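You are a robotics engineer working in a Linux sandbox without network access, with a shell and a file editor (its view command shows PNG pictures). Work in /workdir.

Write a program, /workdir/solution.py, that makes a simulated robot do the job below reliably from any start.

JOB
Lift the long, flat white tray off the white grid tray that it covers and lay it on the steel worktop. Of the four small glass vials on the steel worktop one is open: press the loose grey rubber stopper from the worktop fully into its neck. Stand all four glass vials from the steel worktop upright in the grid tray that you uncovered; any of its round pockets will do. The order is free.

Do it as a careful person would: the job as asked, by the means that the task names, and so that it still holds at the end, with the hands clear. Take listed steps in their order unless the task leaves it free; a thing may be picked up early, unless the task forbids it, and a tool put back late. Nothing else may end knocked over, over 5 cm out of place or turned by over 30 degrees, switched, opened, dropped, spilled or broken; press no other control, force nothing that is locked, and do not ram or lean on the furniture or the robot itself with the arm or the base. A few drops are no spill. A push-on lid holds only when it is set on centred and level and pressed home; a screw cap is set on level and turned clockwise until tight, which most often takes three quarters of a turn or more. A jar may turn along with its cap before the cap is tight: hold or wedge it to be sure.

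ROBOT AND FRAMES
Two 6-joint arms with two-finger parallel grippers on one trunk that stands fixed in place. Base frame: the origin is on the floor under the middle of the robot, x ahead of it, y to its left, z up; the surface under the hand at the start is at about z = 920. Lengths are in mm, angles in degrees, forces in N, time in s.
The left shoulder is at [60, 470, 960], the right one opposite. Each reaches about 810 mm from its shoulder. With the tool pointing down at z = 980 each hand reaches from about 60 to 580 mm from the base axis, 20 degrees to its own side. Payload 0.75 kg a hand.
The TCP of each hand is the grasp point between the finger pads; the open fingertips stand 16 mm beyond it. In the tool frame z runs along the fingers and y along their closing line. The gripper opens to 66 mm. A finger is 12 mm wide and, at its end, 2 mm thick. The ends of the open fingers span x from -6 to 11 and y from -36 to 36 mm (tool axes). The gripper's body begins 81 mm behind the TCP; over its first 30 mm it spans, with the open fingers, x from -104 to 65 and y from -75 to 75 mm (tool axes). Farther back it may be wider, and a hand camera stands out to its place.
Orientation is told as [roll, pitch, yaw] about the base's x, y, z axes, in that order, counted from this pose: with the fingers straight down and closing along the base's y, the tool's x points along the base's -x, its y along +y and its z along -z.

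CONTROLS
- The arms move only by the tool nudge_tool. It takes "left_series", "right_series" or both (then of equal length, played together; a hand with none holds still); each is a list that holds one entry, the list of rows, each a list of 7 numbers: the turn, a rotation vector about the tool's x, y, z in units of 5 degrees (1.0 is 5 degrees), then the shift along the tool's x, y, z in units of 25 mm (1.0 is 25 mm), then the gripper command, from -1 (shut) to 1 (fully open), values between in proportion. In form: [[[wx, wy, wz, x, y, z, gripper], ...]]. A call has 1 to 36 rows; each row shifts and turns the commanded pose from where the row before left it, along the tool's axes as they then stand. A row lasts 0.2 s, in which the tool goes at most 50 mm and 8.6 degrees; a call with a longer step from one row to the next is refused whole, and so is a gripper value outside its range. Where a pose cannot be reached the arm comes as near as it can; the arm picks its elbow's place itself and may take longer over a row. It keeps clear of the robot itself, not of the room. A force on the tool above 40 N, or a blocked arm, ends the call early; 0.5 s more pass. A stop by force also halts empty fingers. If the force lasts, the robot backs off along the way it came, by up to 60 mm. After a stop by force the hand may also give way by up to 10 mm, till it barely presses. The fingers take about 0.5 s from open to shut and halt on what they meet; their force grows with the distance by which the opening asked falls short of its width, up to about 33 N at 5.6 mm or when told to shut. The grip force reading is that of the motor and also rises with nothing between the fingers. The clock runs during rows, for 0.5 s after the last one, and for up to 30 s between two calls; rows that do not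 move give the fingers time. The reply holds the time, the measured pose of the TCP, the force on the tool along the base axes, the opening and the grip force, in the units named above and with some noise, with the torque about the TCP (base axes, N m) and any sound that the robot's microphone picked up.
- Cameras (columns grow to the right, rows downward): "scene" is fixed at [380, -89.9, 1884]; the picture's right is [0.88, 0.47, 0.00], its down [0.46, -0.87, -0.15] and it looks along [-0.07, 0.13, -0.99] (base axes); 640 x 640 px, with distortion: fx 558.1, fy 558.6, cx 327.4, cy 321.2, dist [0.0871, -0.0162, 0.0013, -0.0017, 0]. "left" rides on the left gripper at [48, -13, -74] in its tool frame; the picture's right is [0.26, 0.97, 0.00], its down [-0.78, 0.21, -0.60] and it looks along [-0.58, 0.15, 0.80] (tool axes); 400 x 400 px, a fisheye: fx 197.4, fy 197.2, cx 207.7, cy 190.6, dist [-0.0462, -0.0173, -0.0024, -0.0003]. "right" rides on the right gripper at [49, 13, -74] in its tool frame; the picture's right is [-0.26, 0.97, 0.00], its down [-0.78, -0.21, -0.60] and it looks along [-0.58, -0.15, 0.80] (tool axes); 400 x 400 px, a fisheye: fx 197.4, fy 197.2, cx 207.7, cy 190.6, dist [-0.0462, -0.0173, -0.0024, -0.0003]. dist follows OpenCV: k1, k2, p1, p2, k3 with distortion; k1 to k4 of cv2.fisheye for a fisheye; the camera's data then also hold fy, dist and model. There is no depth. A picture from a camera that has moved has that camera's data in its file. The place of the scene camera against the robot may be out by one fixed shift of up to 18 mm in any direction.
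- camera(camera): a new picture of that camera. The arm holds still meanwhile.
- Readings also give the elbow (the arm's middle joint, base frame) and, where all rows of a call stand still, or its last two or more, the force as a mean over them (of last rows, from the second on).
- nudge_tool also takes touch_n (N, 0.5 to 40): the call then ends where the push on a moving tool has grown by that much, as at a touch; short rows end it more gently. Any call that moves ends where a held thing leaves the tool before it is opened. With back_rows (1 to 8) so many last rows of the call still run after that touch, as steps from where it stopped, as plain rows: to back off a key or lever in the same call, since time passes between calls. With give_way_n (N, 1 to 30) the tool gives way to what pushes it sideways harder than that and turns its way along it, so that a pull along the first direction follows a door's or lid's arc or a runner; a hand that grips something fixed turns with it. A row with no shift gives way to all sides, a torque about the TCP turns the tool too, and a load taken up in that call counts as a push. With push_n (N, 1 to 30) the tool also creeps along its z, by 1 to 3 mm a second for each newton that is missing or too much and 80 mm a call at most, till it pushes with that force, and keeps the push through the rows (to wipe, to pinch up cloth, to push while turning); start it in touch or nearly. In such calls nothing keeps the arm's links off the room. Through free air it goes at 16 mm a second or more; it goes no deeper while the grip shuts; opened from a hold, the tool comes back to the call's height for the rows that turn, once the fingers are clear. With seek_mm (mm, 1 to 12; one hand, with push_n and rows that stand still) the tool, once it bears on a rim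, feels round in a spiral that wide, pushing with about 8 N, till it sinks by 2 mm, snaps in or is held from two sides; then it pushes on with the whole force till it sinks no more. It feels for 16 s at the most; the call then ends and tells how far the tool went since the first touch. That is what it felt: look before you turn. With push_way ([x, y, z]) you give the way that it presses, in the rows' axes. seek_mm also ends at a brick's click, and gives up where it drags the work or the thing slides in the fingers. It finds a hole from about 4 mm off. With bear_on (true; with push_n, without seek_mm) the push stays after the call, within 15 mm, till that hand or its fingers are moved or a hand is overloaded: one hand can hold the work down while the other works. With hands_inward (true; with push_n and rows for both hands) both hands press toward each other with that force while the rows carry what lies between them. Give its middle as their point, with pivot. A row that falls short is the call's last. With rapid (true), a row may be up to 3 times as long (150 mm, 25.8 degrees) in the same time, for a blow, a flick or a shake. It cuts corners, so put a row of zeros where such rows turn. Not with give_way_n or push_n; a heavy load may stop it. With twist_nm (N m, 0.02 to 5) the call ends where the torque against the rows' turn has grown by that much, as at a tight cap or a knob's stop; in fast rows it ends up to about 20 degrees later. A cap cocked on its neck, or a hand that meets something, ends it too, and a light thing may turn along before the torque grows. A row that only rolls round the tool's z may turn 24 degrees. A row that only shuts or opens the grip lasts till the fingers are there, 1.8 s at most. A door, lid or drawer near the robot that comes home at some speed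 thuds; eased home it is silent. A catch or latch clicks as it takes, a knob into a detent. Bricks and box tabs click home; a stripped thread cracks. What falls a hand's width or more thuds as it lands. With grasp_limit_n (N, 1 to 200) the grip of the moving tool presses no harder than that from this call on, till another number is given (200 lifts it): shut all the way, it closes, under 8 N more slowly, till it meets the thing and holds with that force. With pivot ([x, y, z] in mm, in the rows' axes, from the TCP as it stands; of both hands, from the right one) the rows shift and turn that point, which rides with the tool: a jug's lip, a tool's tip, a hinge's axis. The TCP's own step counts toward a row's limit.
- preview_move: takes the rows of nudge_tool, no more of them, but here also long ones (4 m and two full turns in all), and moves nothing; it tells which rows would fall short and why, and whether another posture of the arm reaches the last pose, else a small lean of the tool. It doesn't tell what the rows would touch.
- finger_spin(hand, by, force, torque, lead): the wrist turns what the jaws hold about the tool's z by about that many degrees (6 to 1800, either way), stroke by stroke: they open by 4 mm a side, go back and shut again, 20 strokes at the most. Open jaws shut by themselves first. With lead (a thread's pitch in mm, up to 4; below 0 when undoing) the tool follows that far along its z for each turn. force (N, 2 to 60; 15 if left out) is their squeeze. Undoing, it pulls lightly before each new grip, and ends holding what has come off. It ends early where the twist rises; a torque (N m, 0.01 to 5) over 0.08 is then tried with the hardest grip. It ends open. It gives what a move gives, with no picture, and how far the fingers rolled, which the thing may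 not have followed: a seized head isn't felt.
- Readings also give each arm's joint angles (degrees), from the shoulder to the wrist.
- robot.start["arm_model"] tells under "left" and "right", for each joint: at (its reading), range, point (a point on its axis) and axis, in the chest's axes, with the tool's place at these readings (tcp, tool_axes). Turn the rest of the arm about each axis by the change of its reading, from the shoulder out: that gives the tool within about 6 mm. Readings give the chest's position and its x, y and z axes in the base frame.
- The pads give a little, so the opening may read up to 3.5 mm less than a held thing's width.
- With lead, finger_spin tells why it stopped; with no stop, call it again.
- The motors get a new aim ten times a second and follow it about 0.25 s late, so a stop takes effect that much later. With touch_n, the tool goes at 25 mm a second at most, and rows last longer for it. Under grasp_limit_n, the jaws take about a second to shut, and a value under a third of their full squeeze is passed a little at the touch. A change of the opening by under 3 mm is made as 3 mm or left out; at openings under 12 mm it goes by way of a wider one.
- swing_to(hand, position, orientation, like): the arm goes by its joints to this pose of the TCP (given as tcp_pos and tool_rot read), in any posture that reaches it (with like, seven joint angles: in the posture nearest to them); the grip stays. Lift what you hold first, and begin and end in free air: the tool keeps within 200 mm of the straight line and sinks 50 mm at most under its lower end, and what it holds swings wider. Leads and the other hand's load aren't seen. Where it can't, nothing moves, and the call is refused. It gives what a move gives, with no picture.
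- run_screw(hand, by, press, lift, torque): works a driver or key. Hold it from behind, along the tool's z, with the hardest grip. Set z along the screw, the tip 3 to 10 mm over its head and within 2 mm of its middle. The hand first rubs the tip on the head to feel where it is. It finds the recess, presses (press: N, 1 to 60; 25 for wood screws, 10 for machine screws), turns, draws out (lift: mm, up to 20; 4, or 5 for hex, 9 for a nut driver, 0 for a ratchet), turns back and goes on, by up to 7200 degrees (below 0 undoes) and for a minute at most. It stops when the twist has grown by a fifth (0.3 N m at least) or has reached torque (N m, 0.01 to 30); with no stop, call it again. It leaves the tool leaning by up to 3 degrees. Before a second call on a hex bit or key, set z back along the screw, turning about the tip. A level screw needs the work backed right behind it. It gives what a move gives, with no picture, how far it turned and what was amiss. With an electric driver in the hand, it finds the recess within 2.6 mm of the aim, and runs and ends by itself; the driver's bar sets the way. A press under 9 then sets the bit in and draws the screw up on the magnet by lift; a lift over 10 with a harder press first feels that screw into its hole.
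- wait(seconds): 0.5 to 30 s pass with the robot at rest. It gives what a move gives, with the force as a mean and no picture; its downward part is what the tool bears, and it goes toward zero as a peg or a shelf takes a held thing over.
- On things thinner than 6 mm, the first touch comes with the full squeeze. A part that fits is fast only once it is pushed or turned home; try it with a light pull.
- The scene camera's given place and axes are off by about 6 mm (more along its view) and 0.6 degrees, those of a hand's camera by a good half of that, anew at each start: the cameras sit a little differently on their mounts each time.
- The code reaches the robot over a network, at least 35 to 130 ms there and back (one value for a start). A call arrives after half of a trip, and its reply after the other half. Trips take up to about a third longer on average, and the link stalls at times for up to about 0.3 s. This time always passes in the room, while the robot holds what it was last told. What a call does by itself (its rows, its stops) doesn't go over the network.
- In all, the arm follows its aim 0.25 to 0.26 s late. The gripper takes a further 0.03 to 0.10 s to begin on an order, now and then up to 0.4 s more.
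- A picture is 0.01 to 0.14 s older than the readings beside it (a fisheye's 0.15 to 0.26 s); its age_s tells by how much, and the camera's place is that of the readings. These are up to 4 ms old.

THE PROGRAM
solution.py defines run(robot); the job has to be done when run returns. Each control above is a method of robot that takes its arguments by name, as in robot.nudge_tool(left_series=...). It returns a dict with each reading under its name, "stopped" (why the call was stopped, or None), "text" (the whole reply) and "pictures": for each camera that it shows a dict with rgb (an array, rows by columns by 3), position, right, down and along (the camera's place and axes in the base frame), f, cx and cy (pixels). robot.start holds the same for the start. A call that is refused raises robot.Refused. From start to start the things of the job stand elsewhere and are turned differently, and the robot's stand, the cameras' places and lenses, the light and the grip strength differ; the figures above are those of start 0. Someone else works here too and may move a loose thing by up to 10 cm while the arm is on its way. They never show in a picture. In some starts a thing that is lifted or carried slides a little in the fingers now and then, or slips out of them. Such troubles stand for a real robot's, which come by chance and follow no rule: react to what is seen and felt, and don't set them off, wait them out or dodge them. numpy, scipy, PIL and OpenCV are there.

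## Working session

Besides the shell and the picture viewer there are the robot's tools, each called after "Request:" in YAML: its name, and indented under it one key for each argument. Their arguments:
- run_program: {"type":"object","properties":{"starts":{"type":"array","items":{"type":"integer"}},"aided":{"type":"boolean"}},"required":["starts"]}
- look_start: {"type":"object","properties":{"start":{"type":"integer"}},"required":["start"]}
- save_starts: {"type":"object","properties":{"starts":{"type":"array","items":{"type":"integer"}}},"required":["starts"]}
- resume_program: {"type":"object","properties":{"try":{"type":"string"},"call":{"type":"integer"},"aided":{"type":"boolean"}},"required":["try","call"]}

Start 0 reads:
time_s: 0.0
left_tcp_pos: [276.0, 89.5, 1119.2]
left_tool_rot: [0.6, 0.3, -0.1]
left_wrist_force: [0.6, -1.3, 0.6]
left_wrist_torque: [0.04, 0.04, 0.0]
left_gripper_width: 66.0
left_gripper_force: 0.1
left_joint angles: [60.4, 19.3, 0.0, 52.1, 0.0, 109.2, 60.3]
left_elbow: [137.1, 335.0, 1222.9]
right_tcp_pos: [269.5, -108.0, 1119.7]
right_tool_rot: [-0.6, 0.3, 0.0]
right_wrist_force: [-0.8, -1.1, -0.3]
right_wrist_torque: [0.03, -0.04, -0.02]
right_gripper_width: 66.0
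right_gripper_force: 0.1
right_joint angles: [60.0, 14.4, 0.0, 59.4, 0.0, 106.8, 59.9]
right_elbow: [126.1, -354.8, 1236.1]
chest position: [0.1, -0.0, 960.2]
chest axes: [[1.0, -0.0002, 0.0], [0.0002, 1.0, 0.0], [0.0, 0.0, 1.0]]
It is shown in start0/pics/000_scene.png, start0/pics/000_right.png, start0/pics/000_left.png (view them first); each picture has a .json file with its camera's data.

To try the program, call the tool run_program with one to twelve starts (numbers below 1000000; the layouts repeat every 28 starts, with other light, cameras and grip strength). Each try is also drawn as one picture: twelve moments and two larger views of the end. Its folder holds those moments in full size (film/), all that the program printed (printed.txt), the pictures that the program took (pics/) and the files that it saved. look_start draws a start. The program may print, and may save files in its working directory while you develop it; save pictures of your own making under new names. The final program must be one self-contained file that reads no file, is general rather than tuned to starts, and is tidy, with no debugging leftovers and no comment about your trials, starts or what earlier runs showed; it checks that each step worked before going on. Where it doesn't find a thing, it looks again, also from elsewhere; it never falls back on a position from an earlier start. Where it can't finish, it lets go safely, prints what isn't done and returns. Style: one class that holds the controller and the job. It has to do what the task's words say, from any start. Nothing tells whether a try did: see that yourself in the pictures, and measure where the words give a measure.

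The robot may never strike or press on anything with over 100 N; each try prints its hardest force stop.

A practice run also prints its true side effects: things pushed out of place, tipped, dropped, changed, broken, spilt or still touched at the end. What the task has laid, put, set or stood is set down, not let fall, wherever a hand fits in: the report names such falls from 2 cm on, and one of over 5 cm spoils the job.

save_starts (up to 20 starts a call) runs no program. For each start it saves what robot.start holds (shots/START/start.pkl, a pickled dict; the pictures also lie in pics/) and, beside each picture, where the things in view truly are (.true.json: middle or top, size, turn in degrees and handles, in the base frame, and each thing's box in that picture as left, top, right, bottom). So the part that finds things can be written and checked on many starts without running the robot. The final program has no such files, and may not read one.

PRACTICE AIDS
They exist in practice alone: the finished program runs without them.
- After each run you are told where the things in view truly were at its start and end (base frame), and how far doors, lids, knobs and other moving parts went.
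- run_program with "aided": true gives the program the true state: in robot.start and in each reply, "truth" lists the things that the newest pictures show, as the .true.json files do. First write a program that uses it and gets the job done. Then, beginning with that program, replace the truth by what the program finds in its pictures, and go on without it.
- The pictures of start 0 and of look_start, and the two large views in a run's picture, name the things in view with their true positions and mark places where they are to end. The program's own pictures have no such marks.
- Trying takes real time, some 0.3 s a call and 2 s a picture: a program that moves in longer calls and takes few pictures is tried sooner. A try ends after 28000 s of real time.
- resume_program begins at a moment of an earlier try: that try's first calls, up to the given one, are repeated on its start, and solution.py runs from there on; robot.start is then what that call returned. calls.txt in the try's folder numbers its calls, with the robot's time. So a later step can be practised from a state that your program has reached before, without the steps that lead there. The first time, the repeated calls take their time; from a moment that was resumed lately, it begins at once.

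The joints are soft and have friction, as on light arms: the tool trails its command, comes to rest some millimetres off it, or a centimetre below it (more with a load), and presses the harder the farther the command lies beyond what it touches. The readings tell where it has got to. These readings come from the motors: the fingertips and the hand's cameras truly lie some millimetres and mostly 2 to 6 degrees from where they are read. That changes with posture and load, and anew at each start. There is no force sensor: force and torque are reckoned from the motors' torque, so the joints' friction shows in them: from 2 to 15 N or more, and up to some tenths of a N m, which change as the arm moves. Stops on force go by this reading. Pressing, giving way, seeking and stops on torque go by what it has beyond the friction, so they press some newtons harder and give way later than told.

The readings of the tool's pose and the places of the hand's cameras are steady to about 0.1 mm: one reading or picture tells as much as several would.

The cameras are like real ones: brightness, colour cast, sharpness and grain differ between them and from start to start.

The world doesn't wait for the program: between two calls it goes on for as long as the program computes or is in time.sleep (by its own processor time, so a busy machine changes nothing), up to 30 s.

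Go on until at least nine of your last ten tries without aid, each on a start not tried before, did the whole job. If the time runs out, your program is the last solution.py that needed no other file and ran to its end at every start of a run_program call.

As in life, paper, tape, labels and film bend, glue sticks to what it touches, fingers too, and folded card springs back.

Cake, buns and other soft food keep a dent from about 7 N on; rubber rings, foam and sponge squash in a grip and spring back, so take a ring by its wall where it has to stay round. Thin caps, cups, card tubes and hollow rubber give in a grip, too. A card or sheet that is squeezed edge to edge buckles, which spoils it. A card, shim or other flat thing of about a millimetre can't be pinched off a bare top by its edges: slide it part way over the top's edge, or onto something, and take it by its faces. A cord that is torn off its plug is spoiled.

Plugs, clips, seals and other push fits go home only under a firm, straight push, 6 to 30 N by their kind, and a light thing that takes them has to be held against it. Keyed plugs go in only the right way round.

```bash
cd /workdir; ls -laR . | head -60; nproc; free -g; python3 -c "import cv2, scipy, numpy; print(cv2.__version__, scipy.__version__, numpy.__version__)"; cat start0/pics/*.json
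```

```text
.:
total 16
drwxr-xr-x  4 agent agent 4096 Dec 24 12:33 .
drwxr-xr-x 22 root  root  4096 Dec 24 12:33 ..
drwxr-xr-x  2 agent agent 4096 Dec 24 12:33 pics
drwxr-xr-x  3 agent agent 4096 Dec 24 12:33 start0

./pics:
total 8
drwxr-xr-x 2 agent agent 4096 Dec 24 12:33 .
drwxr-xr-x 4 agent agent 4096 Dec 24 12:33 ..

./start0:
total 12
drwxr-xr-x 3 agent agent 4096 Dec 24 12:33 .
drwxr-xr-x 4 agent agent 4096 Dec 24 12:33 ..
drwxr-xr-x 2 agent agent 4096 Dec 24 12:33 pics

./start0/pics:
total 1000
drwxr-xr-x 2 agent agent   4096 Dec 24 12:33 .
drwxr-xr-x 3 agent agent   4096 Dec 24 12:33 ..
-rw-r--r-- 1 agent agent    274 Jan  1  1970 000_left.json
-rw-r--r-- 1 agent agent 241833 Jan  1  1970 000_left.png
-rw-r--r-- 1 agent agent    275 Jan  1  1970 000_right.json
-rw-r--r-- 1 agent agent 220849 Jan  1  1970 000_right.png
-rw-r--r-- 1 agent agent    274 Jan  1  1970 000_scene.json
-rw-r--r-- 1 agent agent 535287 Jan  1  1970 000_scene.png
2
               total        used        free      shared  buff/cache   available
Mem:               3           0           3           0           0           3
Swap:              0           0           0
4.12.0 1.16.1 2.3.5
{"position": [228.0, 74.9, 1193.4], "right": [-0.2525, 0.9675, 0.0123], "down": [0.7804, 0.1962, 0.5936], "along": [0.5719, 0.1595, -0.8047], "f": 197.4, "cx": 207.7, "cy": 190.6, "fy": 197.2, "dist": [-0.0462, -0.0173, -0.0024, -0.0003], "model": "fisheye", "age_s": 0.208}{"position": [220.6, -93.6, 1192.6], "right": [0.2571, 0.9663, -0.0098], "down": [0.779, -0.2013, 0.5939], "along": [0.572, -0.1604, -0.8045], "f": 197.4, "cx": 207.7, "cy": 190.6, "fy": 197.2, "dist": [-0.0462, -0.0173, -0.0024, -0.0003], "model": "fisheye", "age_s": 0.221}{"position": [380.0, -89.9, 1884.0], "right": [0.8839, 0.4677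, 0.0], "down": [0.4626, -0.8743, -0.1466], "along": [-0.0686, 0.1296, -0.9892], "f": 558.1, "cx": 327.4, "cy": 321.2, "fy": 558.6, "dist": [0.0871, -0.0162, 0.0013, -0.0017, 0], "model": "radial", "age_s": 0.037}
```

View /workdir/start0/pics/000_scene.png

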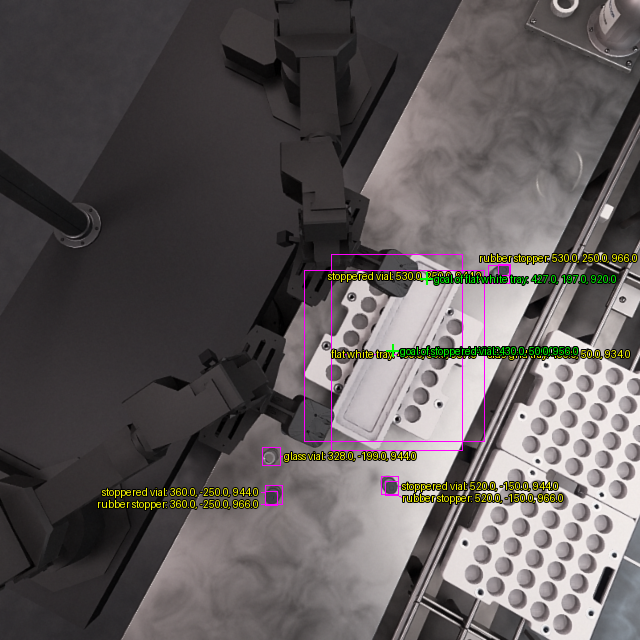

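View /workdir/start0/pics/000_right.png

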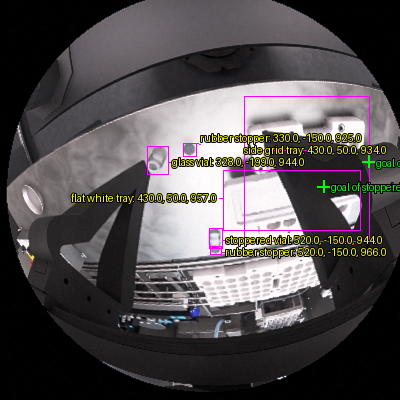

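View /workdir/start0/pics/000_left.png

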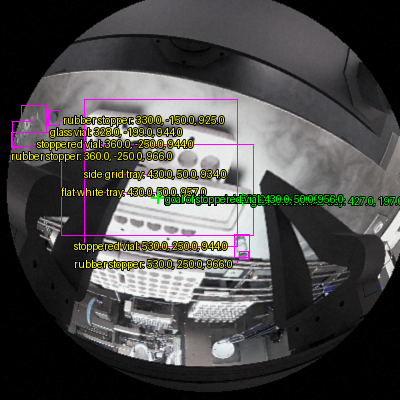

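Request:
save_starts:
  starts: [0,1,2,3,4,5,6,7,8,9,10,11,12,13,14,15,16,17,18,19]

```text
shots/0: start.pkl, pics/000_scene.true.json, pics/000_right.true.json, pics/000_left.true.json
shots/1: start.pkl, pics/000_scene.true.json, pics/000_right.true.json, pics/000_left.true.json
shots/2: start.pkl, pics/000_scene.true.json, pics/000_right.true.json, pics/000_left.true.json
shots/3: start.pkl, pics/000_scene.true.json, pics/000_right.true.json, pics/000_left.true.json
shots/4: start.pkl, pics/000_scene.true.json, pics/000_right.true.json, pics/000_left.true.json
shots/5: start.pkl, pics/000_scene.true.json, pics/000_right.true.json, pics/000_left.true.json
shots/6: start.pkl, pics/000_scene.true.json, pics/000_right.true.json, pics/000_left.true.json
shots/7: start.pkl, pics/000_scene.true.json, pics/000_right.true.json, pics/000_left.true.json
shots/8: start.pkl, pics/000_scene.true.json, pics/000_right.true.json, pics/000_left.true.json
shots/9: start.pkl, pics/000_scene.true.json, pics/000_right.true.json, pics/000_left.true.json
shots/10: start.pkl, pics/000_scene.true.json, pics/000_right.true.json, pics/000_left.true.json
shots/11: start.pkl, pics/000_scene.true.json, pics/000_right.true.json, pics/000_left.true.json
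shots/12: start.pkl, pics/000_scene.true.json, pics/000_right.true.json, pics/000_left.true.json
shots/13: start.pkl, pics/000_scene.true.json, pics/000_right.true.json, pics/000_left.true.json
shots/14: start.pkl, pics/000_scene.true.json, pics/000_right.true.json, pics/000_left.true.json
shots/15: start.pkl, pics/000_scene.true.json, pics/000_right.true.json, pics/000_left.true.json
shots/16: start.pkl, pics/000_scene.true.json, pics/000_right.true.json, pics/000_left.true.json
shots/17: start.pkl, pics/000_scene.true.json, pics/000_right.true.json, pics/000_left.true.json
shots/18: start.pkl, pics/000_scene.true.json, pics/000_right.true.json, pics/000_left.true.json
shots/19: start.pkl, pics/000_scene.true.json, pics/000_right.true.json, pics/000_left.true.json
```

Request:
save_starts:
  starts: [20,21,22,23,24,25,26,27]

```text
shots/20: start.pkl, pics/000_scene.true.json, pics/000_right.true.json, pics/000_left.true.json
shots/21: start.pkl, pics/000_scene.true.json, pics/000_right.true.json, pics/000_left.true.json
shots/22: start.pkl, pics/000_scene.true.json, pics/000_right.true.json, pics/000_left.true.json
shots/23: start.pkl, pics/000_scene.true.json, pics/000_right.true.json, pics/000_left.true.json
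shots/24: start.pkl, pics/000_scene.true.json, pics/000_right.true.json, pics/000_left.true.json
shots/25: start.pkl, pics/000_scene.true.json, pics/000_right.true.json, pics/000_left.true.json
shots/26: start.pkl, pics/000_scene.true.json, pics/000_right.true.json, pics/000_left.true.json
shots/27: start.pkl, pics/000_scene.true.json, pics/000_right.true.json, pics/000_left.true.json
```

```bash
cd /workdir; ls -R shots/0; cat shots/0/pics/000_scene.true.json; echo; cat shots/0/pics/000_right.true.json; echo; python3 -c "
import pickle
s=pickle.load(open('shots/0/start.pkl','rb'))
for k,v in s.items():
    if k=='pictures':
        for c,p in v.items(): print(c,{a:(b if a!='rgb' else b.shape) for a,b in p.items()})
    else: print(k,':',v)
"
```

```text
shots/0:
pics
start.pkl

shots/0/pics:
000_left.json
000_left.png
000_left.true.json
000_right.json
000_right.png
000_right.true.json
000_scene.json
000_scene.png
000_scene.true.json
{"time_s": 0.0, "things": [{"name": "flat white tray", "centre": [430.0, 50.0, 957.0], "size": [322.0, 94.0, 18.0], "yaw": -90.0, "tilt": 0, "foot_top_z": [948.0, 966.0], "box": [331, 254, 462, 450]}, {"name": "steel worktop", "top": [427.0, 197.0, 920.0], "size": [2182.0, 343.0], "yaw": -90.0}, {"name": "glass vial", "centre": [328.0, -199.0, 944.0], "size": [25.0, 25.0, 48.0], "yaw": 172.0, "tilt": 0, "foot_top_z": [920.0, 968.0], "box": [262, 447, 280, 465]}, {"name": "side grid tray", "centre": [430.0, 50.0, 934.0], "size": [220.0, 232.0, 28.0], "yaw": -90.0, "tilt": 0, "foot_top_z": [920.0, 948.0], "box": [304, 270, 484, 441]}, {"name": "stoppered vial", "centre": [530.0, 250.0, 944.0], "size": [25.0, 25.0, 48.0], "yaw": -90.0, "tilt": 0, "foot_top_z": [920.0, 968.0], "box": [488, 265, 509, 283]}, {"name": "stoppered vial", "centre":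 [520.0, -150.0, 944.0], "size": [25.0, 25.0, 48.0], "yaw": -90.0, "tilt": 0, "foot_top_z": [920.0, 968.0], "box": [381, 476, 398, 494]}, {"name": "stoppered vial", "centre": [360.0, -250.0, 944.0], "size": [25.0, 25.0, 48.0], "yaw": -90.0, "tilt": 0, "foot_top_z": [920.0, 968.0], "box": [265, 485, 282, 504]}, {"name": "rubber stopper", "centre": [330.0, -150.0, 925.0], "size": [19.0, 19.0, 10.0], "yaw": -90.0, "tilt": 0, "foot_top_z": [920.0, 930.0]}, {"name": "rubber stopper", "centre": [360.0, -250.0, 966.0], "size": [19.0, 19.0, 10.0], "yaw": -90.0, "tilt": 0, "foot_top_z": [961.0, 971.0], "box": [265, 491, 277, 505]}, {"name": "rubber stopper", "centre": [520.0, -150.0, 966.0], "size": [19.0, 19.0, 10.0], "yaw": -90.0, "tilt": 0, "foot_top_z": [961.0, 971.0], "box": [385, 481, 398, 495]}, {"name": "rubber stopper", "centre": [530.0, 250.0, 966.0], "size": [19.0, 19.0, 10.0], "yaw": -90.0, "tilt": 0, "foot_top_z": [961.0, 971.0], "box": [498, 264, 510, 275]}]}
{"time_s": 0.0, "things": [{"name": "flat white tray", "centre": [430.0, 50.0, 957.0], "size": [322.0, 94.0, 18.0], "yaw": -90.0, "tilt": 0, "foot_top_z": [948.0, 966.0], "box": [223, 170, 360, 230]}, {"name": "steel worktop", "top": [427.0, 197.0, 920.0], "size": [2182.0, 343.0], "yaw": -90.0}, {"name": "glass vial", "centre": [328.0, -199.0, 944.0], "size": [25.0, 25.0, 48.0], "yaw": 172.0, "tilt": 0, "foot_top_z": [920.0, 968.0], "box": [147, 146, 168, 174]}, {"name": "side grid tray", "centre": [430.0, 50.0, 934.0], "size": [220.0, 232.0, 28.0], "yaw": -90.0, "tilt": 0, "foot_top_z": [920.0, 948.0], "box": [244, 96, 369, 241]}, {"name": "stoppered vial", "centre": [530.0, 250.0, 944.0], "size": [25.0, 25.0, 48.0], "yaw": -90.0, "tilt": 0, "foot_top_z": [920.0, 968.0]}, {"name": "stoppered vial", "centre": [520.0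, -150.0, 944.0], "size": [25.0, 25.0, 48.0], "yaw": -90.0, "tilt": 0, "foot_top_z": [920.0, 968.0], "box": [209, 228, 222, 248]}, {"name": "stoppered vial", "centre": [360.0, -250.0, 944.0], "size": [25.0, 25.0, 48.0], "yaw": -90.0, "tilt": 0, "foot_top_z": [920.0, 968.0]}, {"name": "rubber stopper", "centre": [330.0, -150.0, 925.0], "size": [19.0, 19.0, 10.0], "yaw": -90.0, "tilt": 0, "foot_top_z": [920.0, 930.0], "box": [183, 143, 196, 156]}, {"name": "rubber stopper", "centre": [360.0, -250.0, 966.0], "size": [19.0, 19.0, 10.0], "yaw": -90.0, "tilt": 0, "foot_top_z": [961.0, 971.0]}, {"name": "rubber stopper", "centre": [520.0, -150.0, 966.0], "size": [19.0, 19.0, 10.0], "yaw": -90.0, "tilt": 0, "foot_top_z": [961.0, 971.0], "box": [210, 246, 221, 254]}, {"name": "rubber stopper", "centre": [530.0, 250.0, 966.0], "size": [19.0, 19.0, 10.0], "yaw": -90.0, "tilt": 0, "foot_top_z": [961.0, 971.0]}]}
stopped : None
text : time_s: 0.0
left_tcp_pos: [276.0, 89.5, 1119.2]
left_tool_rot: [0.6, 0.3, -0.1]
left_wrist_force: [0.6, -1.3, 0.6]
left_wrist_torque: [0.04, 0.04, 0.0]
left_gripper_width: 66.0
left_gripper_force: 0.1
left_joint angles: [60.4, 19.3, 0.0, 52.1, 0.0, 109.2, 60.3]
left_elbow: [137.1, 335.0, 1222.9]
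right_tcp_pos: [269.5, -108.0, 1119.7]
right_tool_rot: [-0.6, 0.3, 0.0]
right_wrist_force: [-0.8, -1.1, -0.3]
right_wrist_torque: [0.03, -0.04, -0.02]
right_gripper_width: 66.0
right_gripper_force: 0.1
right_joint angles: [60.0, 14.4, 0.0, 59.4, 0.0, 106.8, 59.9]
right_elbow: [126.1, -354.8, 1236.1]
chest position: [0.1, -0.0, 960.2]
chest axes: [[1.0, -0.0002, 0.0], [0.0002, 1.0, 0.0], [0.0, 0.0, 1.0]]
time_s : 0.0
left_tcp_pos : [276.0, 89.5, 1119.2]
left_tool_rot : [0.6, 0.3, -0.1]
left_wrist_force : [0.6, -1.3, 0.6]
left_wrist_torque : [0.04, 0.04, 0.0]
left_gripper_width : 66.0
left_gripper_force : 0.1
left_joint angles : [60.4, 19.3, 0.0, 52.1, 0.0, 109.2, 60.3]
left_elbow : [137.1, 335.0, 1222.9]
right_tcp_pos : [269.5, -108.0, 1119.7]
right_tool_rot : [-0.6, 0.3, 0.0]
right_wrist_force : [-0.8, -1.1, -0.3]
right_wrist_torque : [0.03, -0.04, -0.02]
right_gripper_width : 66.0
right_gripper_force : 0.1
right_joint angles : [60.0, 14.4, 0.0, 59.4, 0.0, 106.8, 59.9]
right_elbow : [126.1, -354.8, 1236.1]
chest position : [0.1, -0.0, 960.2]
chest axes : [[1.0, -0.0002, 0.0], [0.0002, 1.0, 0.0], [0.0, 0.0, 1.0]]
scene {'position': array([ 380. ,  -89.9, 1884. ]), 'right': array([0.8839, 0.4677, 0.    ]), 'down': array([ 0.4626, -0.8743, -0.1466]), 'along': array([-0.0686,  0.1296, -0.9892]), 'f': 558.1, 'cx': 327.4, 'cy': 321.2, 'fy': 558.6, 'dist': array([ 0.0871, -0.0162,  0.0013, -0.0017,  0.    ]), 'model': 'radial', 'age_s': 0.037, 'rgb': (640, 640, 3)}
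right {'position': array([ 220.6,  -93.6, 1192.6]), 'right': array([ 0.2571,  0.9663, -0.0098]), 'down': array([ 0.779 , -0.2013,  0.5939]), 'along': array([ 0.572 , -0.1604, -0.8045]), 'f': 197.4, 'cx': 207.7, 'cy': 190.6, 'fy': 197.2, 'dist': array([-0.0462, -0.0173, -0.0024, -0.0003]), 'model': 'fisheye', 'age_s': 0.221, 'rgb': (400, 400, 3)}
left {'position': array([ 228. ,   74.9, 1193.4]), 'right': array([-0.2525,  0.9675,  0.0123]), 'down': array([0.7804, 0.1962, 0.5936]), 'along': array([ 0.5719,  0.1595, -0.8047]), 'f': 197.4, 'cx': 207.7, 'cy': 190.6, 'fy': 197.2, 'dist': array([-0.0462, -0.0173, -0.0024, -0.0003]), 'model': 'fisheye', 'age_s': 0.208, 'rgb': (400, 400, 3)}
arm_model : {'left': {'at': [60.4, 19.33, 0.0, 52.12, 0.04, 109.22, 60.27], 'range': [[-175.0, 175.0], [-104.0, 70.0], [0.0, 0.0], [2.0, 178.0], [-175.0, 175.0], [-105.0, 126.0], [-175.0, 175.0]], 'point': [[60.0, 470.0, -48.1], [60.0, 470.0, 0.0], [60.0, 470.0, 0.0], [136.8, 334.8, 263.4], [230.5, 169.9, 327.0], [277.3, 87.5, 358.8], [276.6, 88.5, 254.1]], 'axis': [[0.0, 0.0, -1.0], [0.8695, 0.494, 0.0], [0.0, 0.0, 0.0], [0.8695, 0.494, 0.0], [-0.4683, 0.8243, -0.3181], [0.8696, 0.4938, -0.0007], [0.0064, -0.0098, 0.9999]], 'slides': [False, False, False, False, False, False, False], 'tcp': [276.1, 89.4, 159.1], 'tool_axes': [[-1.0, 0.0017, 0.0056], [0.0018, 1.0, 0.0097], [-0.0056, 0.0098, -0.9999]]}, 'right': {'at': [59.97, 14.43, 0.0, 59.4, -0.03, 106.82, 59.89], 'range': [[-175.0, 175.0], [-104.0, 70.0], [0.0, 0.0], [2.0, 178.0], [-175.0, 175.0], [-105.0, 126.0], [-175.0, 175.0]], 'point': [[60.0, -470.0, -48.0], [60.0, -470.0, 0.0], [60.0, -470.0, 0.0], [126.3, -355.3, 275.7], [222.4, -189.0, 331.4], [270.5, -105.9, 359.2], [269.9, -106.9, 254.5]], 'axis': [[0.0, 0.0, 1.0], [-0.8658, 0.5004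, 0.0], [0.0, 0.0, 0.0], [-0.8658, 0.5004, 0.0], [0.4806, 0.8315, 0.2784], [-0.8657, 0.5005, -0.0004], [-0.0053, -0.01, -0.9999]], 'slides': [False, False, False, False, False, False, False], 'tcp': [269.5, -107.9, 159.5], 'tool_axes': [[-1.0, -0.0005, 0.0045], [-0.0006, 1.0, -0.01], [-0.0045, -0.01, -0.9999]]}}
```

```bash
cd /workdir; cat > /tmp/lay.py <<'E'
import json,pickle,glob
for i in range(28):
    s=pickle.load(open(f'shots/{i}/start.pkl','rb'))
    T={}
    for c in ['scene','left','right']:
        for t in json.load(open(f'shots/{i}/pics/000_{c}.true.json'))['things']:
            k=(t['name'],tuple(t.get('centre',t.get('top'))))
            T.setdefault(k,t)
    print('==',i,'L',s['left_tcp_pos'],'R',s['right_tcp_pos'],'chest',s['chest position'],'cam',s['pictures']['scene']['position'],s['pictures']['scene']['along'],s['pictures']['scene']['f'])
    for k,t in sorted(T.items()):
        if t['name']=='rubber stopper' and k[1][2]>950: continue
        print('   ',k,t['size'],t['yaw'],t.get('tilt'),t.get('foot_top_z'))
E
python3 /tmp/lay.py
```

```text
== 0 L [276.0, 89.5, 1119.2] R [269.5, -108.0, 1119.7] chest [0.1, -0.0, 960.2] cam [ 380.   -89.9 1884. ] [-0.0686  0.1296 -0.9892] 558.1
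    ('flat white tray', (430.0, 50.0, 957.0)) [322.0, 94.0, 18.0] -90.0 0 [948.0, 966.0]
    ('glass vial', (328.0, -199.0, 944.0)) [25.0, 25.0, 48.0] 172.0 0 [920.0, 968.0]
    ('rubber stopper', (330.0, -150.0, 925.0)) [19.0, 19.0, 10.0] -90.0 0 [920.0, 930.0]
    ('side grid tray', (430.0, 50.0, 934.0)) [220.0, 232.0, 28.0] -90.0 0 [920.0, 948.0]
    ('steel worktop', (427.0, 197.0, 920.0)) [2182.0, 343.0] -90.0 None None
    ('stoppered vial', (360.0, -250.0, 944.0)) [25.0, 25.0, 48.0] -90.0 0 [920.0, 968.0]
    ('stoppered vial', (520.0, -150.0, 944.0)) [25.0, 25.0, 48.0] -90.0 0 [920.0, 968.0]
    ('stoppered vial', (530.0, 250.0, 944.0)) [25.0, 25.0, 48.0] -90.0 0 [920.0, 968.0]
== 1 L [284.7, 57.6, 1118.2] R [260.6, -126.9, 1119.1] chest [-0.0, 0.0, 960.0] cam [ 473.   121.5 1875.3] [-0.155  -0.1496 -0.9765] 564.1
    ('flat white tray', (430.0, 50.0, 957.0)) [322.0, 94.0, 18.0] -90.0 0 [948.0, 966.0]
    ('glass vial', (434.0, -293.0, 944.0)) [25.0, 25.0, 48.0] 72.0 0 [920.0, 968.0]
    ('rubber stopper', (330.0, -150.0, 925.0)) [19.0, 19.0, 10.0] -90.0 0 [920.0, 930.0]
    ('side grid tray', (430.0, 50.0, 934.0)) [220.0, 232.0, 28.0] -90.0 0 [920.0, 948.0]
    ('steel worktop', (426.0, 197.0, 920.0)) [2182.0, 343.0] -90.0 None None
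    ('stoppered vial', (360.0, -250.0, 944.0)) [25.0, 25.0, 48.0] -90.0 0 [920.0, 968.0]
    ('stoppered vial', (520.0, -150.0, 944.0)) [25.0, 25.0, 48.0] -90.0 0 [920.0, 968.0]
    ('stoppered vial', (530.0, 250.0, 944.0)) [25.0, 25.0, 48.0] -90.0 0 [920.0, 968.0]
== 2 L [278.4, 83.0, 1119.7] R [292.2, -200.8, 1154.5] chest [-0.0, -0.2, 960.2] cam [ 590.5  142.9 1850.7] [-0.2969 -0.207  -0.9322] 583.6
    ('flat white tray', (430.0, 50.0, 957.0)) [322.0, 94.0, 18.0] -90.0 0 [948.0, 966.0]
    ('glass vial', (551.0, -247.0, 944.0)) [25.0, 25.0, 48.0] -180.0 0 [920.0, 968.0]
    ('rubber stopper', (330.0, -150.0, 925.0)) [19.0, 19.0, 10.0] -90.0 0 [920.0, 930.0]
    ('side grid tray', (430.0, 50.0, 934.0)) [220.0, 232.0, 28.0] -90.0 0 [920.0, 948.0]
    ('steel worktop', (427.0, 197.0, 920.0)) [2182.0, 343.0] -90.0 None None
    ('stoppered vial', (360.0, -250.0, 944.0)) [25.0, 25.0, 48.0] -90.0 0 [920.0, 968.0]
    ('stoppered vial', (520.0, -150.0, 944.0)) [25.0, 25.0, 48.0] -90.0 0 [920.0, 968.0]
    ('stoppered vial', (530.0, 250.0, 944.0)) [25.0, 25.0, 48.0] -90.0 0 [920.0, 968.0]
== 3 L [283.8, 60.2, 1118.0] R [290.6, -203.0, 1120.3] chest [0.1, -0.1, 960.1] cam [ 529.6  101.9 1854.1] [-0.2621 -0.1137 -0.9583] 625.2
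    ('flat white tray', (430.0, 50.0, 957.0)) [322.0, 94.0, 18.0] -90.0 0 [948.0, 966.0]
    ('glass vial', (440.0, -212.0, 944.0)) [25.0, 25.0, 48.0] 170.0 0 [920.0, 968.0]
    ('rubber stopper', (330.0, -150.0, 925.0)) [19.0, 19.0, 10.0] -90.0 0 [920.0, 930.0]
    ('side grid tray', (430.0, 50.0, 934.0)) [220.0, 232.0, 28.0] -90.0 0 [920.0, 948.0]
    ('steel worktop', (426.0, 197.0, 920.0)) [2182.0, 343.0] -90.0 None None
    ('stoppered vial', (360.0, -250.0, 944.0)) [25.0, 25.0, 48.0] -90.0 0 [920.0, 968.0]
    ('stoppered vial', (520.0, -150.0, 944.0)) [25.0, 25.0, 48.0] -90.0 0 [920.0, 968.0]
    ('stoppered vial', (530.0, 250.0, 944.0)) [25.0, 25.0, 48.0] -90.0 0 [920.0, 968.0]
== 4 L [281.1, 74.7, 1118.7] R [286.1, -209.4, 1148.5] chest [-0.1, -0.1, 960.0] cam [ 345.8   53.9 1893.9] [-0.0441 -0.0413 -0.9982] 507.6
    ('flat white tray', (430.0, 50.0, 957.0)) [322.0, 94.0, 18.0] -90.0 0 [948.0, 966.0]
    ('glass vial', (431.0, -272.0, 944.0)) [25.0, 25.0, 48.0] 147.0 0 [920.0, 968.0]
    ('rubber stopper', (330.0, -150.0, 925.0)) [19.0, 19.0, 10.0] -90.0 0 [920.0, 930.0]
    ('side grid tray', (430.0, 50.0, 934.0)) [220.0, 232.0, 28.0] -90.0 0 [920.0, 948.0]
    ('steel worktop', (426.0, 197.0, 920.0)) [2182.0, 343.0] -90.0 None None
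    ('stoppered vial', (360.0, -250.0, 944.0)) [25.0, 25.0, 48.0] -90.0 0 [920.0, 968.0]
    ('stoppered vial', (520.0, -150.0, 944.0)) [25.0, 25.0, 48.0] -90.0 0 [920.0, 968.0]
    ('stoppered vial', (530.0, 250.0, 944.0)) [25.0, 25.0, 48.0] -90.0 0 [920.0, 968.0]
== 5 L [278.7, 82.2, 1119.4] R [311.6, -169.1, 1119.4] chest [0.0, 0.0, 960.0] cam [ 513.3 -210.9 1842.3] [-0.2254  0.2606 -0.9388] 525.4
    ('flat white tray', (430.0, 50.0, 957.0)) [322.0, 94.0, 18.0] -90.0 0 [948.0, 966.0]
    ('glass vial', (317.0, -113.0, 944.0)) [25.0, 25.0, 48.0] 100.0 0 [920.0, 968.0]
    ('rubber stopper', (330.0, -150.0, 925.0)) [19.0, 19.0, 10.0] -90.0 0 [920.0, 930.0]
    ('side grid tray', (430.0, 50.0, 934.0)) [220.0, 232.0, 28.0] -90.0 0 [920.0, 948.0]
    ('steel worktop', (427.0, 197.0, 920.0)) [2182.0, 343.0] -90.0 None None
    ('stoppered vial', (360.0, -250.0, 944.0)) [25.0, 25.0, 48.0] -90.0 0 [920.0, 968.0]
    ('stoppered vial', (520.0, -150.0, 944.0)) [25.0, 25.0, 48.0] -90.0 0 [920.0, 968.0]
    ('stoppered vial', (530.0, 250.0, 944.0)) [25.0, 25.0, 48.0] -90.0 0 [920.0, 968.0]
== 6 L [270.8, 104.3, 1119.6] R [266.1, -114.5, 1119.5] chest [0.1, 0.1, 960.0] cam [ 452.6    6.3 1874.7] [-0.1742 -0.0045 -0.9847] 622.9
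    ('flat white tray', (430.0, 50.0, 957.0)) [322.0, 94.0, 18.0] -90.0 0 [948.0, 966.0]
    ('glass vial', (367.0, -173.0, 944.0)) [25.0, 25.0, 48.0] 94.0 0 [920.0, 968.0]
    ('rubber stopper', (330.0, -150.0, 925.0)) [19.0, 19.0, 10.0] -90.0 0 [920.0, 930.0]
    ('side grid tray', (430.0, 50.0, 934.0)) [220.0, 232.0, 28.0] -90.0 0 [920.0, 948.0]
    ('steel worktop', (426.0, 197.0, 920.0)) [2182.0, 343.0] -90.0 None None
    ('stoppered vial', (360.0, -250.0, 944.0)) [25.0, 25.0, 48.0] -90.0 0 [920.0, 968.0]
    ('stoppered vial', (520.0, -150.0, 944.0)) [25.0, 25.0, 48.0] -90.0 0 [920.0, 968.0]
    ('stoppered vial', (530.0, 250.0, 944.0)) [25.0, 25.0, 48.0] -90.0 0 [920.0, 968.0]
== 7 L [286.0, 52.4, 1118.2] R [296.7, -194.0, 1120.1] chest [0.1, -0.1, 960.0] cam [ 398.   274.2 1862.4] [-0.0403 -0.3375 -0.9405] 649.4
    ('flat white tray', (430.0, 50.0, 957.0)) [322.0, 94.0, 18.0] -90.0 0 [948.0, 966.0]
    ('glass vial', (546.0, -258.0, 944.0)) [25.0, 25.0, 48.0] -87.0 0 [920.0, 968.0]
    ('rubber stopper', (330.0, -150.0, 925.0)) [19.0, 19.0, 10.0] -90.0 0 [920.0, 930.0]
    ('side grid tray', (430.0, 50.0, 934.0)) [220.0, 232.0, 28.0] -90.0 0 [920.0, 948.0]
    ('steel worktop', (426.0, 197.0, 920.0)) [2182.0, 343.0] -90.0 None None
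    ('stoppered vial', (360.0, -250.0, 944.0)) [25.0, 25.0, 48.0] -90.0 0 [920.0, 968.0]
    ('stoppered vial', (520.0, -150.0, 944.0)) [25.0, 25.0, 48.0] -90.0 0 [920.0, 968.0]
    ('stoppered vial', (530.0, 250.0, 944.0)) [25.0, 25.0, 48.0] -90.0 0 [920.0, 968.0]
== 8 L [330.9, 256.1, 1119.8] R [285.6, -53.0, 1118.2] chest [0.1, 0.1, 959.9] cam [ 338.7   29.8 1900.6] [-0.0074  0.0396 -0.9992] 561.4
    ('flat white tray', (430.0, 150.0, 957.0)) [322.0, 94.0, 18.0] -90.0 0 [948.0, 966.0]
    ('glass vial', (449.0, -41.0, 944.0)) [25.0, 25.0, 48.0] 58.0 0 [920.0, 968.0]Traceback (most recent call last):
  File "/tmp/lay.py", line 12, in <module>
    print('   ',k,t['size'],t['yaw'],t.get('tilt'),t.get('foot_top_z'))
                  ~^^^^^^^^
KeyError: 'size'
```

```bash
cd /workdir; mkdir -p v; python3 -c "
import pickle,cv2,numpy as np
for g in range(0,28,6):
    ims=[]
    for i in range(g,min(g+6,28)):
        s=pickle.load(open(f'shots/{i}/start.pkl','rb'))
        im=s['pictures']['scene']['rgb'][:,:,::-1].copy()
        cv2.putText(im,str(i),(10,30),0,1,(0,255,255),2)
        ims.append(im)
    while len(ims)<6: ims.append(np.zeros_like(im))
    cv2.imwrite(f'v/sc{g}.png',np.vstack([np.hstack(ims[:3]),np.hstack(ims[3:])]))
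"
```

```text
(no output)
```

View /workdir/v/sc0.png

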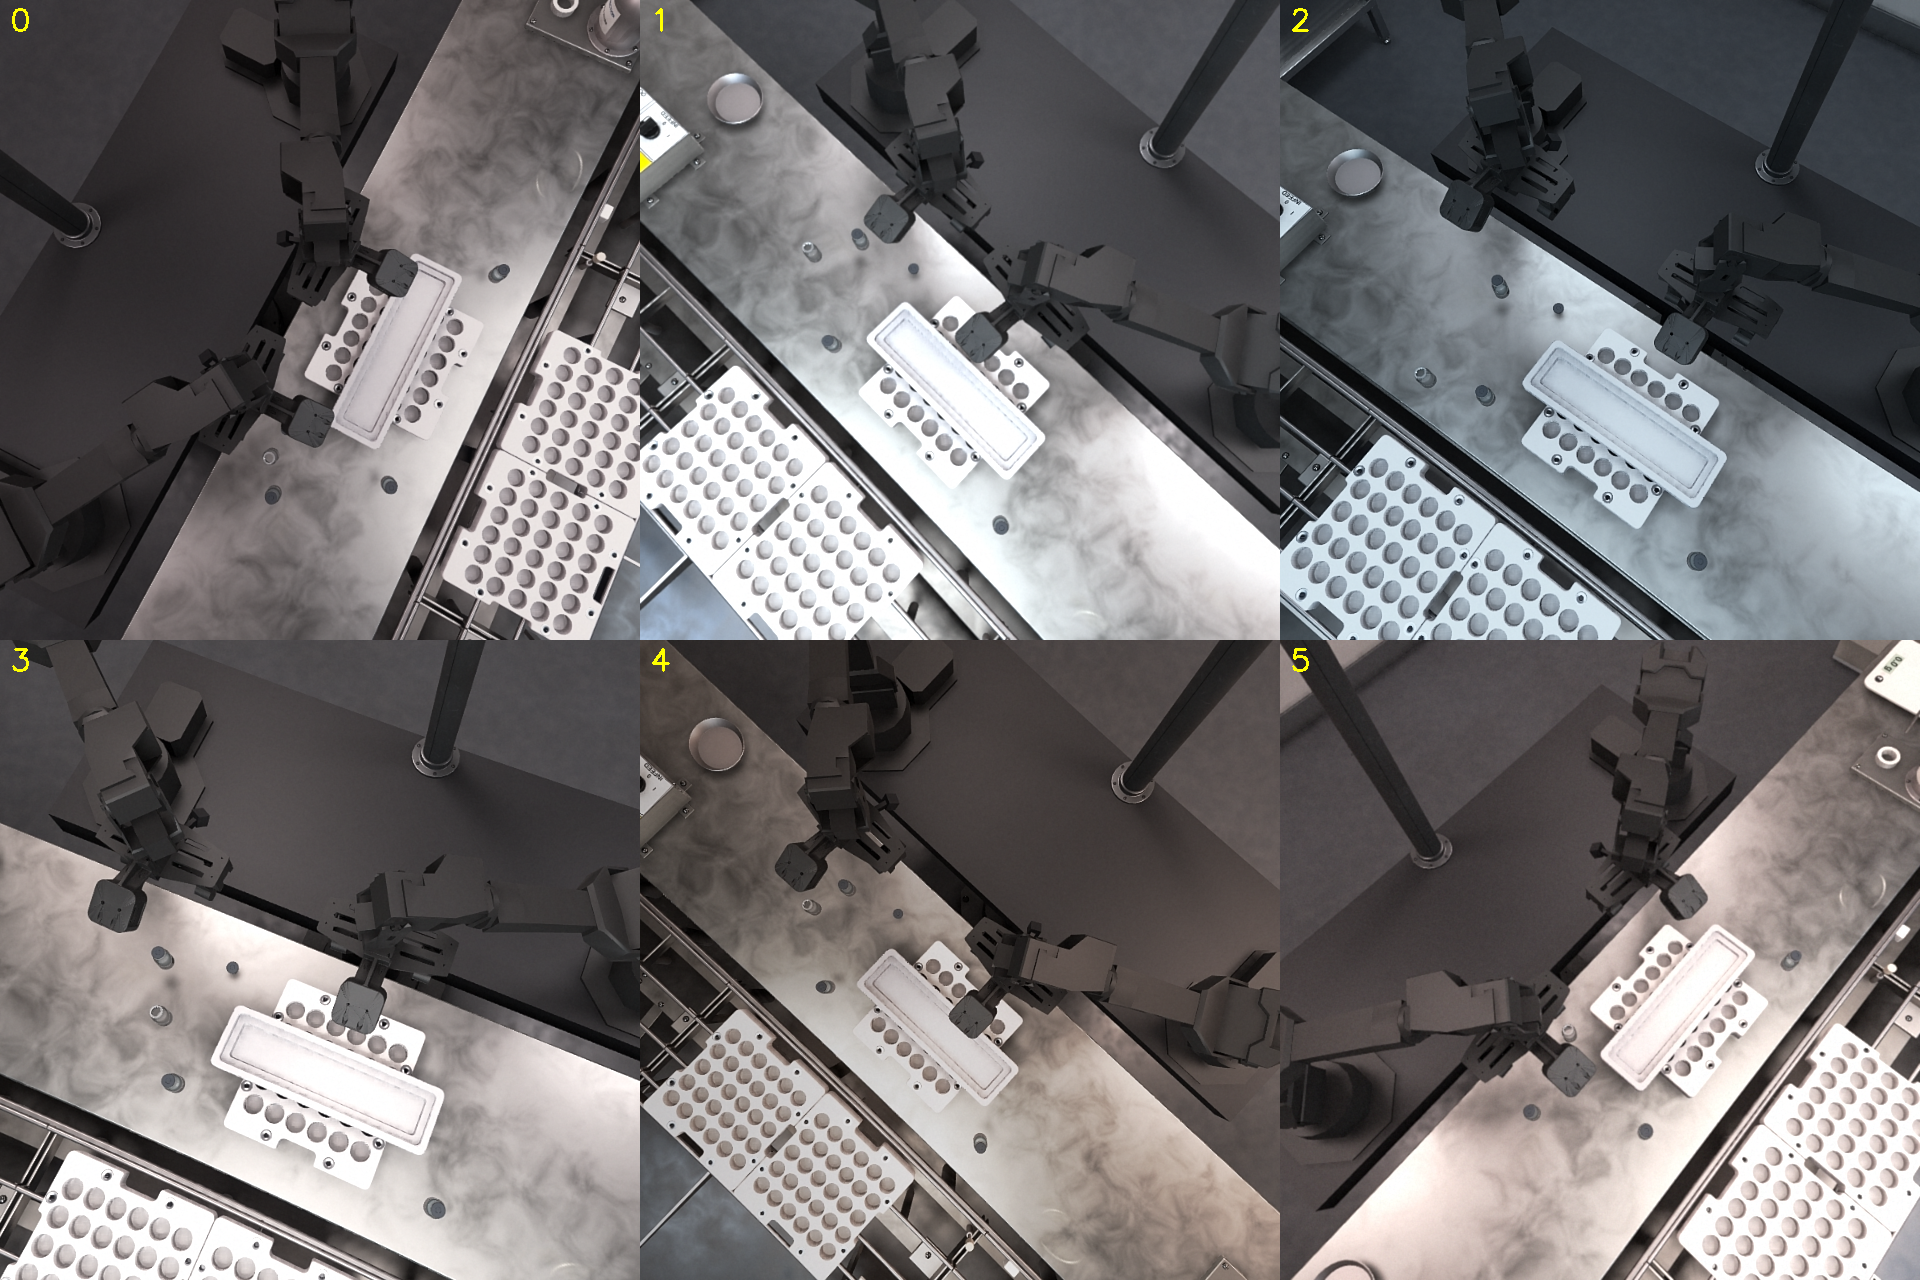

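```bash
cd /workdir; cat > /tmp/lay.py <<'E'
import json,pickle,glob
for i in range(28):
    s=pickle.load(open(f'shots/{i}/start.pkl','rb'))
    T={}
    for c in ['scene','left','right']:
        for t in json.load(open(f'shots/{i}/pics/000_{c}.true.json'))['things']:
            k=(t['name'],tuple(t.get('centre',t.get('top',[]))))
            T.setdefault(k,t)
    print('==',i,'L',s['left_tcp_pos'],'R',s['right_tcp_pos'],'cam',s['pictures']['scene']['position'],s['pictures']['scene']['f'])
    o=''
    for k,t in sorted(T.items()):
        if t['name']=='rubber stopper' and k[1][2]>950: continue
        if 'size' not in t: o+=str(t); continue
        o+=f"  {k[0][:9]}{tuple(int(x) for x in k[1])}"+(f"y{t['yaw']:.0f}" if 'tray' in k[0] or 'work' in k[0] else '')
    print(o)
E
python3 /tmp/lay.py
```

```text
== 0 L [276.0, 89.5, 1119.2] R [269.5, -108.0, 1119.7] cam [ 380.   -89.9 1884. ] 558.1
  flat whit(430, 50, 957)y-90  glass via(328, -199, 944)  rubber st(330, -150, 925)  side grid(430, 50, 934)y-90  steel wor(427, 197, 920)y-90  stoppered(360, -250, 944)  stoppered(520, -150, 944)  stoppered(530, 250, 944)
== 1 L [284.7, 57.6, 1118.2] R [260.6, -126.9, 1119.1] cam [ 473.   121.5 1875.3] 564.1
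  flat whit(430, 50, 957)y-90  glass via(434, -293, 944)  rubber st(330, -150, 925)  side grid(430, 50, 934)y-90  steel wor(426, 197, 920)y-90  stoppered(360, -250, 944)  stoppered(520, -150, 944)  stoppered(530, 250, 944)
== 2 L [278.4, 83.0, 1119.7] R [292.2, -200.8, 1154.5] cam [ 590.5  142.9 1850.7] 583.6
  flat whit(430, 50, 957)y-90  glass via(551, -247, 944)  rubber st(330, -150, 925)  side grid(430, 50, 934)y-90  steel wor(427, 197, 920)y-90  stoppered(360, -250, 944)  stoppered(520, -150, 944)  stoppered(530, 250, 944)
== 3 L [283.8, 60.2, 1118.0] R [290.6, -203.0, 1120.3] cam [ 529.6  101.9 1854.1] 625.2
  flat whit(430, 50, 957)y-90  glass via(440, -212, 944)  rubber st(330, -150, 925)  side grid(430, 50, 934)y-90  steel wor(426, 197, 920)y-90  stoppered(360, -250, 944)  stoppered(520, -150, 944)  stoppered(530, 250, 944)
== 4 L [281.1, 74.7, 1118.7] R [286.1, -209.4, 1148.5] cam [ 345.8   53.9 1893.9] 507.6
  flat whit(430, 50, 957)y-90  glass via(431, -272, 944)  rubber st(330, -150, 925)  side grid(430, 50, 934)y-90  steel wor(426, 197, 920)y-90  stoppered(360, -250, 944)  stoppered(520, -150, 944)  stoppered(530, 250, 944)
== 5 L [278.7, 82.2, 1119.4] R [311.6, -169.1, 1119.4] cam [ 513.3 -210.9 1842.3] 525.4
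  flat whit(430, 50, 957)y-90  glass via(317, -113, 944)  rubber st(330, -150, 925)  side grid(430, 50, 934)y-90  steel wor(427, 197, 920)y-90  stoppered(360, -250, 944)  stoppered(520, -150, 944)  stoppered(530, 250, 944)
== 6 L [270.8, 104.3, 1119.6] R [266.1, -114.5, 1119.5] cam [ 452.6    6.3 1874.7] 622.9
  flat whit(430, 50, 957)y-90  glass via(367, -173, 944)  rubber st(330, -150, 925)  side grid(430, 50, 934)y-90  steel wor(426, 197, 920)y-90  stoppered(360, -250, 944)  stoppered(520, -150, 944)  stoppered(530, 250, 944)
== 7 L [286.0, 52.4, 1118.2] R [296.7, -194.0, 1120.1] cam [ 398.   274.2 1862.4] 649.4
  flat whit(430, 50, 957)y-90  glass via(546, -258, 944)  rubber st(330, -150, 925)  side grid(430, 50, 934)y-90  steel wor(426, 197, 920)y-90  stoppered(360, -250, 944)  stoppered(520, -150, 944)  stoppered(530, 250, 944)
== 8 L [330.9, 256.1, 1119.8] R [285.6, -53.0, 1118.2] cam [ 338.7   29.8 1900.6] 561.4
  flat whit(430, 150, 957)y-90  glass via(449, -41, 944){'name': 'lane stop peg', 'centre': [670.0, 455.0, 928.0], 'handles': [[670.0, 455.0, 936.0]], 'moves': 'slides', 'axis': [0.0, 0.0, -1.0], 'now': 0.0, 'shut_open': [0.0, 25.0], 'box': [94, 109, 111, 125]}  rubber st(330, -50, 925)  side grid(430, 150, 934)y-90  steel wor(426, 297, 920)y-90  stoppered(360, -150, 944)  stoppered(520, -50, 944)  stoppered(530, 350, 944)
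== 9 L [273.6, 97.2, 1119.3] R [261.6, -125.8, 1119.7] cam [ 528.3  -57.5 1862.1] 534.0
  flat whit(430, 50, 957)y-90  glass via(503, -263, 944)  rubber st(330, -150, 925)  side grid(430, 50, 934)y-90  steel wor(427, 197, 920)y-90  stoppered(360, -250, 944)  stoppered(520, -150, 944)  stoppered(530, 250, 944)
== 10 L [287.9, 40.3, 1117.3] R [316.2, -274.0, 1120.4] cam [ 534.5 -222.8 1825.3] 540.8
  flat whit(430, -50, 957)y-90  glass via(438, -255, 944)  rubber st(330, -250, 925)  side grid(430, -50, 934)y-90  steel wor(426, 97, 920)y-90  stoppered(360, -350, 944)  stoppered(520, -250, 944)  stoppered(530, 150, 944)
== 11 L [284.8, 56.5, 1118.1] R [293.1, -199.1, 1120.0] cam [ 557.2  107.9 1855.3] 621.0
  flat whit(430, 50, 957)y-90  glass via(357, -295, 944)  rubber st(330, -150, 925)  side grid(430, 50, 934)y-90  steel wor(426, 197, 920)y-90  stoppered(360, -250, 944)  stoppered(520, -150, 944)  stoppered(530, 250, 944)
== 12 L [275.3, 93.0, 1140.9] R [310.2, -171.7, 1119.2] cam [ 451.5 -161.1 1859.8] 536.2
  flat whit(430, 50, 957)y-90  glass via(444, -212, 944)  rubber st(330, -150, 925)  side grid(430, 50, 934)y-90  steel wor(426, 197, 920)y-90  stoppered(360, -250, 944)  stoppered(520, -150, 944)  stoppered(530, 250, 944)
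== 13 L [276.0, 91.9, 1118.3] R [314.7, -163.7, 1118.9] cam [ 355.7  156.2 1899.3] 628.5
  flat whit(430, 100, 957)y-90  glass via(548, -206, 944)  rubber st(330, -100, 925)  side grid(430, 100, 934)y-90  steel dis(330, -560, 929)  steel wor(427, 247, 920)y-90  stoppered(360, -200, 944)  stoppered(520, -100, 944)  stoppered(530, 300, 944)
== 14 L [277.7, 627.0, 1111.8] R [291.6, -201.5, 1120.1] cam [ 600.2  332.7 2006.9] 767.6
  digital s(480, 970, 929){'name': 'doser plunger', 'centre': [625.0, 750.0, 1138.0], 'handles': [[625.0, 750.0, 1151.0]], 'moves': 'slides', 'axis': [0.0, 0.0, -1.0], 'now': -0.0, 'shut_open': [0.0, 20.0]}  flat whit(530, 50, 957)y-90  glass via(567, -298, 944)  rubber st(430, -150, 925)  side grid(530, 50, 934)y-90  steel wor(526, 197, 920)y-90  stoppered(460, -250, 944)  stoppered(620, -150, 944)  stoppered(630, 250, 944)
== 15 L [269.5, 108.3, 1119.1] R [303.4, -181.9, 1142.5] cam [ 340.3 -302.6 2193.4] 855.1
  flat whit(430, 50, 957)y-90  glass via(353, -194, 944)  rubber st(330, -150, 925)  side grid(430, 50, 934)y-90  steel wor(427, 197, 920)y-90  stoppered(360, -250, 944)  stoppered(520, -150, 944)  stoppered(530, 250, 944)
== 16 L [269.0, 109.1, 1119.5] R [259.1, -129.1, 1119.7] cam [ 492.4  -24.1 1871.8] 568.9
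  flat whit(430, 50, 957)y-90  glass via(437, -150, 944)  rubber st(330, -150, 925)  side grid(430, 50, 934)y-90  steel wor(426, 197, 920)y-90  stoppered(360, -250, 944)  stoppered(520, -150, 944)  stoppered(530, 250, 944)
== 17 L [270.2, 106.5, 1119.7] R [306.1, -178.8, 1119.7] cam [ 348.3  128.5 1881.6] 612.9
  flat whit(430, 50, 957)y-90  glass via(412, -157, 944)  rubber st(330, -150, 925)  side grid(430, 50, 934)y-90  steel wor(426, 197, 920)y-90  stoppered(360, -250, 944)  stoppered(520, -150, 944)  stoppered(530, 250, 944)
== 18 L [284.2, 59.5, 1118.5] R [303.4, -183.6, 1119.1] cam [ 581.7 -184.1 1841.1] 540.9
  flat whit(430, 50, 957)y-90  glass via(394, -304, 944)  rubber st(330, -150, 925)  side grid(430, 50, 934)y-90  steel wor(426, 197, 920)y-90  stoppered(360, -250, 944)  stoppered(520, -150, 944)  stoppered(530, 250, 944)
== 19 L [274.9, 93.8, 1118.0] R [289.7, -203.7, 1157.4] cam [ 441.6   76.8 1865.9] 532.7
  flat whit(480, 0, 957)y-90  glass via(426, -201, 944)  rubber st(380, -200, 925)  side grid(480, 0, 934)y-90  steel wor(477, 147, 920)y-90  stoppered(410, -300, 944)  stoppered(570, -200, 944)  stoppered(580, 200, 944)
== 20 L [281.6, 70.7, 1118.6] R [301.9, -185.0, 1120.2] cam [ 567.4  146.1 1838.6] 607.5
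  flat whit(430, 50, 957)y-90  glass via(313, -214, 944)  rubber st(330, -150, 925)  side grid(430, 50, 934)y-90  steel wor(427, 197, 920)y-90  stoppered(360, -250, 944)  stoppered(520, -150, 944)  stoppered(530, 250, 944)
== 21 L [276.2, 88.2, 1118.8] R [258.1, -132.0, 1120.5] cam [ 295.8 -199.9 1860.4] 663.9
  flat whit(430, 50, 957)y-90  glass via(410, -246, 944)  rubber st(330, -150, 925)  side grid(430, 50, 934)y-90  steel wor(426, 197, 920)y-90  stoppered(360, -250, 944)  stoppered(520, -150, 944)  stoppered(530, 250, 944)
== 22 L [263.9, 120.5, 1119.2] R [267.7, -111.7, 1119.5] cam [ 403.6 -179.8 1861.1] 568.6
  flat whit(430, 50, 957)y-90  glass via(377, -147, 944)  rubber st(330, -150, 925)  side grid(430, 50, 934)y-90  steel wor(427, 197, 920)y-90  stoppered(360, -250, 944)  stoppered(520, -150, 944)  stoppered(530, 250, 944)
== 23 L [258.4, 132.2, 1120.3] R [279.1, -79.1, 1119.1] cam [ 547.9 -129.  1833.9] 500.3
  flat whit(430, 100, 957)y-90  glass via(381, -109, 944)  rubber st(330, -100, 925)  side grid(430, 100, 934)y-90  steel wor(426, 247, 920)y-90  stoppered(360, -200, 944)  stoppered(520, -100, 944)  stoppered(530, 300, 944)
== 24 L [279.8, 78.8, 1118.1] R [260.9, -126.5, 1119.6] cam [ 569.1 -154.2 1839.3] 528.1
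  flat whit(430, 50, 957)y-90  glass via(428, -271, 944)  rubber st(330, -150, 925)  side grid(430, 50, 934)y-90  steel wor(427, 197, 920)y-90  stoppered(360, -250, 944)  stoppered(520, -150, 944)  stoppered(530, 250, 944)
== 25 L [277.9, 83.2, 1118.9] R [291.4, -201.3, 1119.9] cam [ 599.8 -137.9 1822.9] 521.9
  flat whit(430, 50, 957)y-90  glass via(382, -195, 944)  rubber st(330, -150, 925)  side grid(430, 50, 934)y-90  steel wor(426, 197, 920)y-90  stoppered(360, -250, 944)  stoppered(520, -150, 944)  stoppered(530, 250, 944)
== 26 L [308.5, 174.5, 1119.6] R [275.4, -90.5, 1118.1] cam [ 334.  -136.7 1872.5] 704.4
  flat whit(430, 100, 957)y-90  glass via(418, -131, 944)  rubber st(330, -100, 925)  side grid(430, 100, 934)y-90  steel wor(426, 247, 920)y-90  stoppered(360, -200, 944)  stoppered(520, -100, 944)  stoppered(530, 300, 944)
== 27 L [270.0, 107.5, 1119.2] R [274.3, -95.6, 1118.5] cam [ 580.8  -93.5 1847.3] 515.3
  flat whit(430, 100, 957)y-90  glass via(404, -222, 944)  rubber st(330, -100, 925)  side grid(430, 100, 934)y-90  steel wor(426, 247, 920)y-90  stoppered(360, -200, 944)  stoppered(520, -100, 944)  stoppered(530, 300, 944)
```

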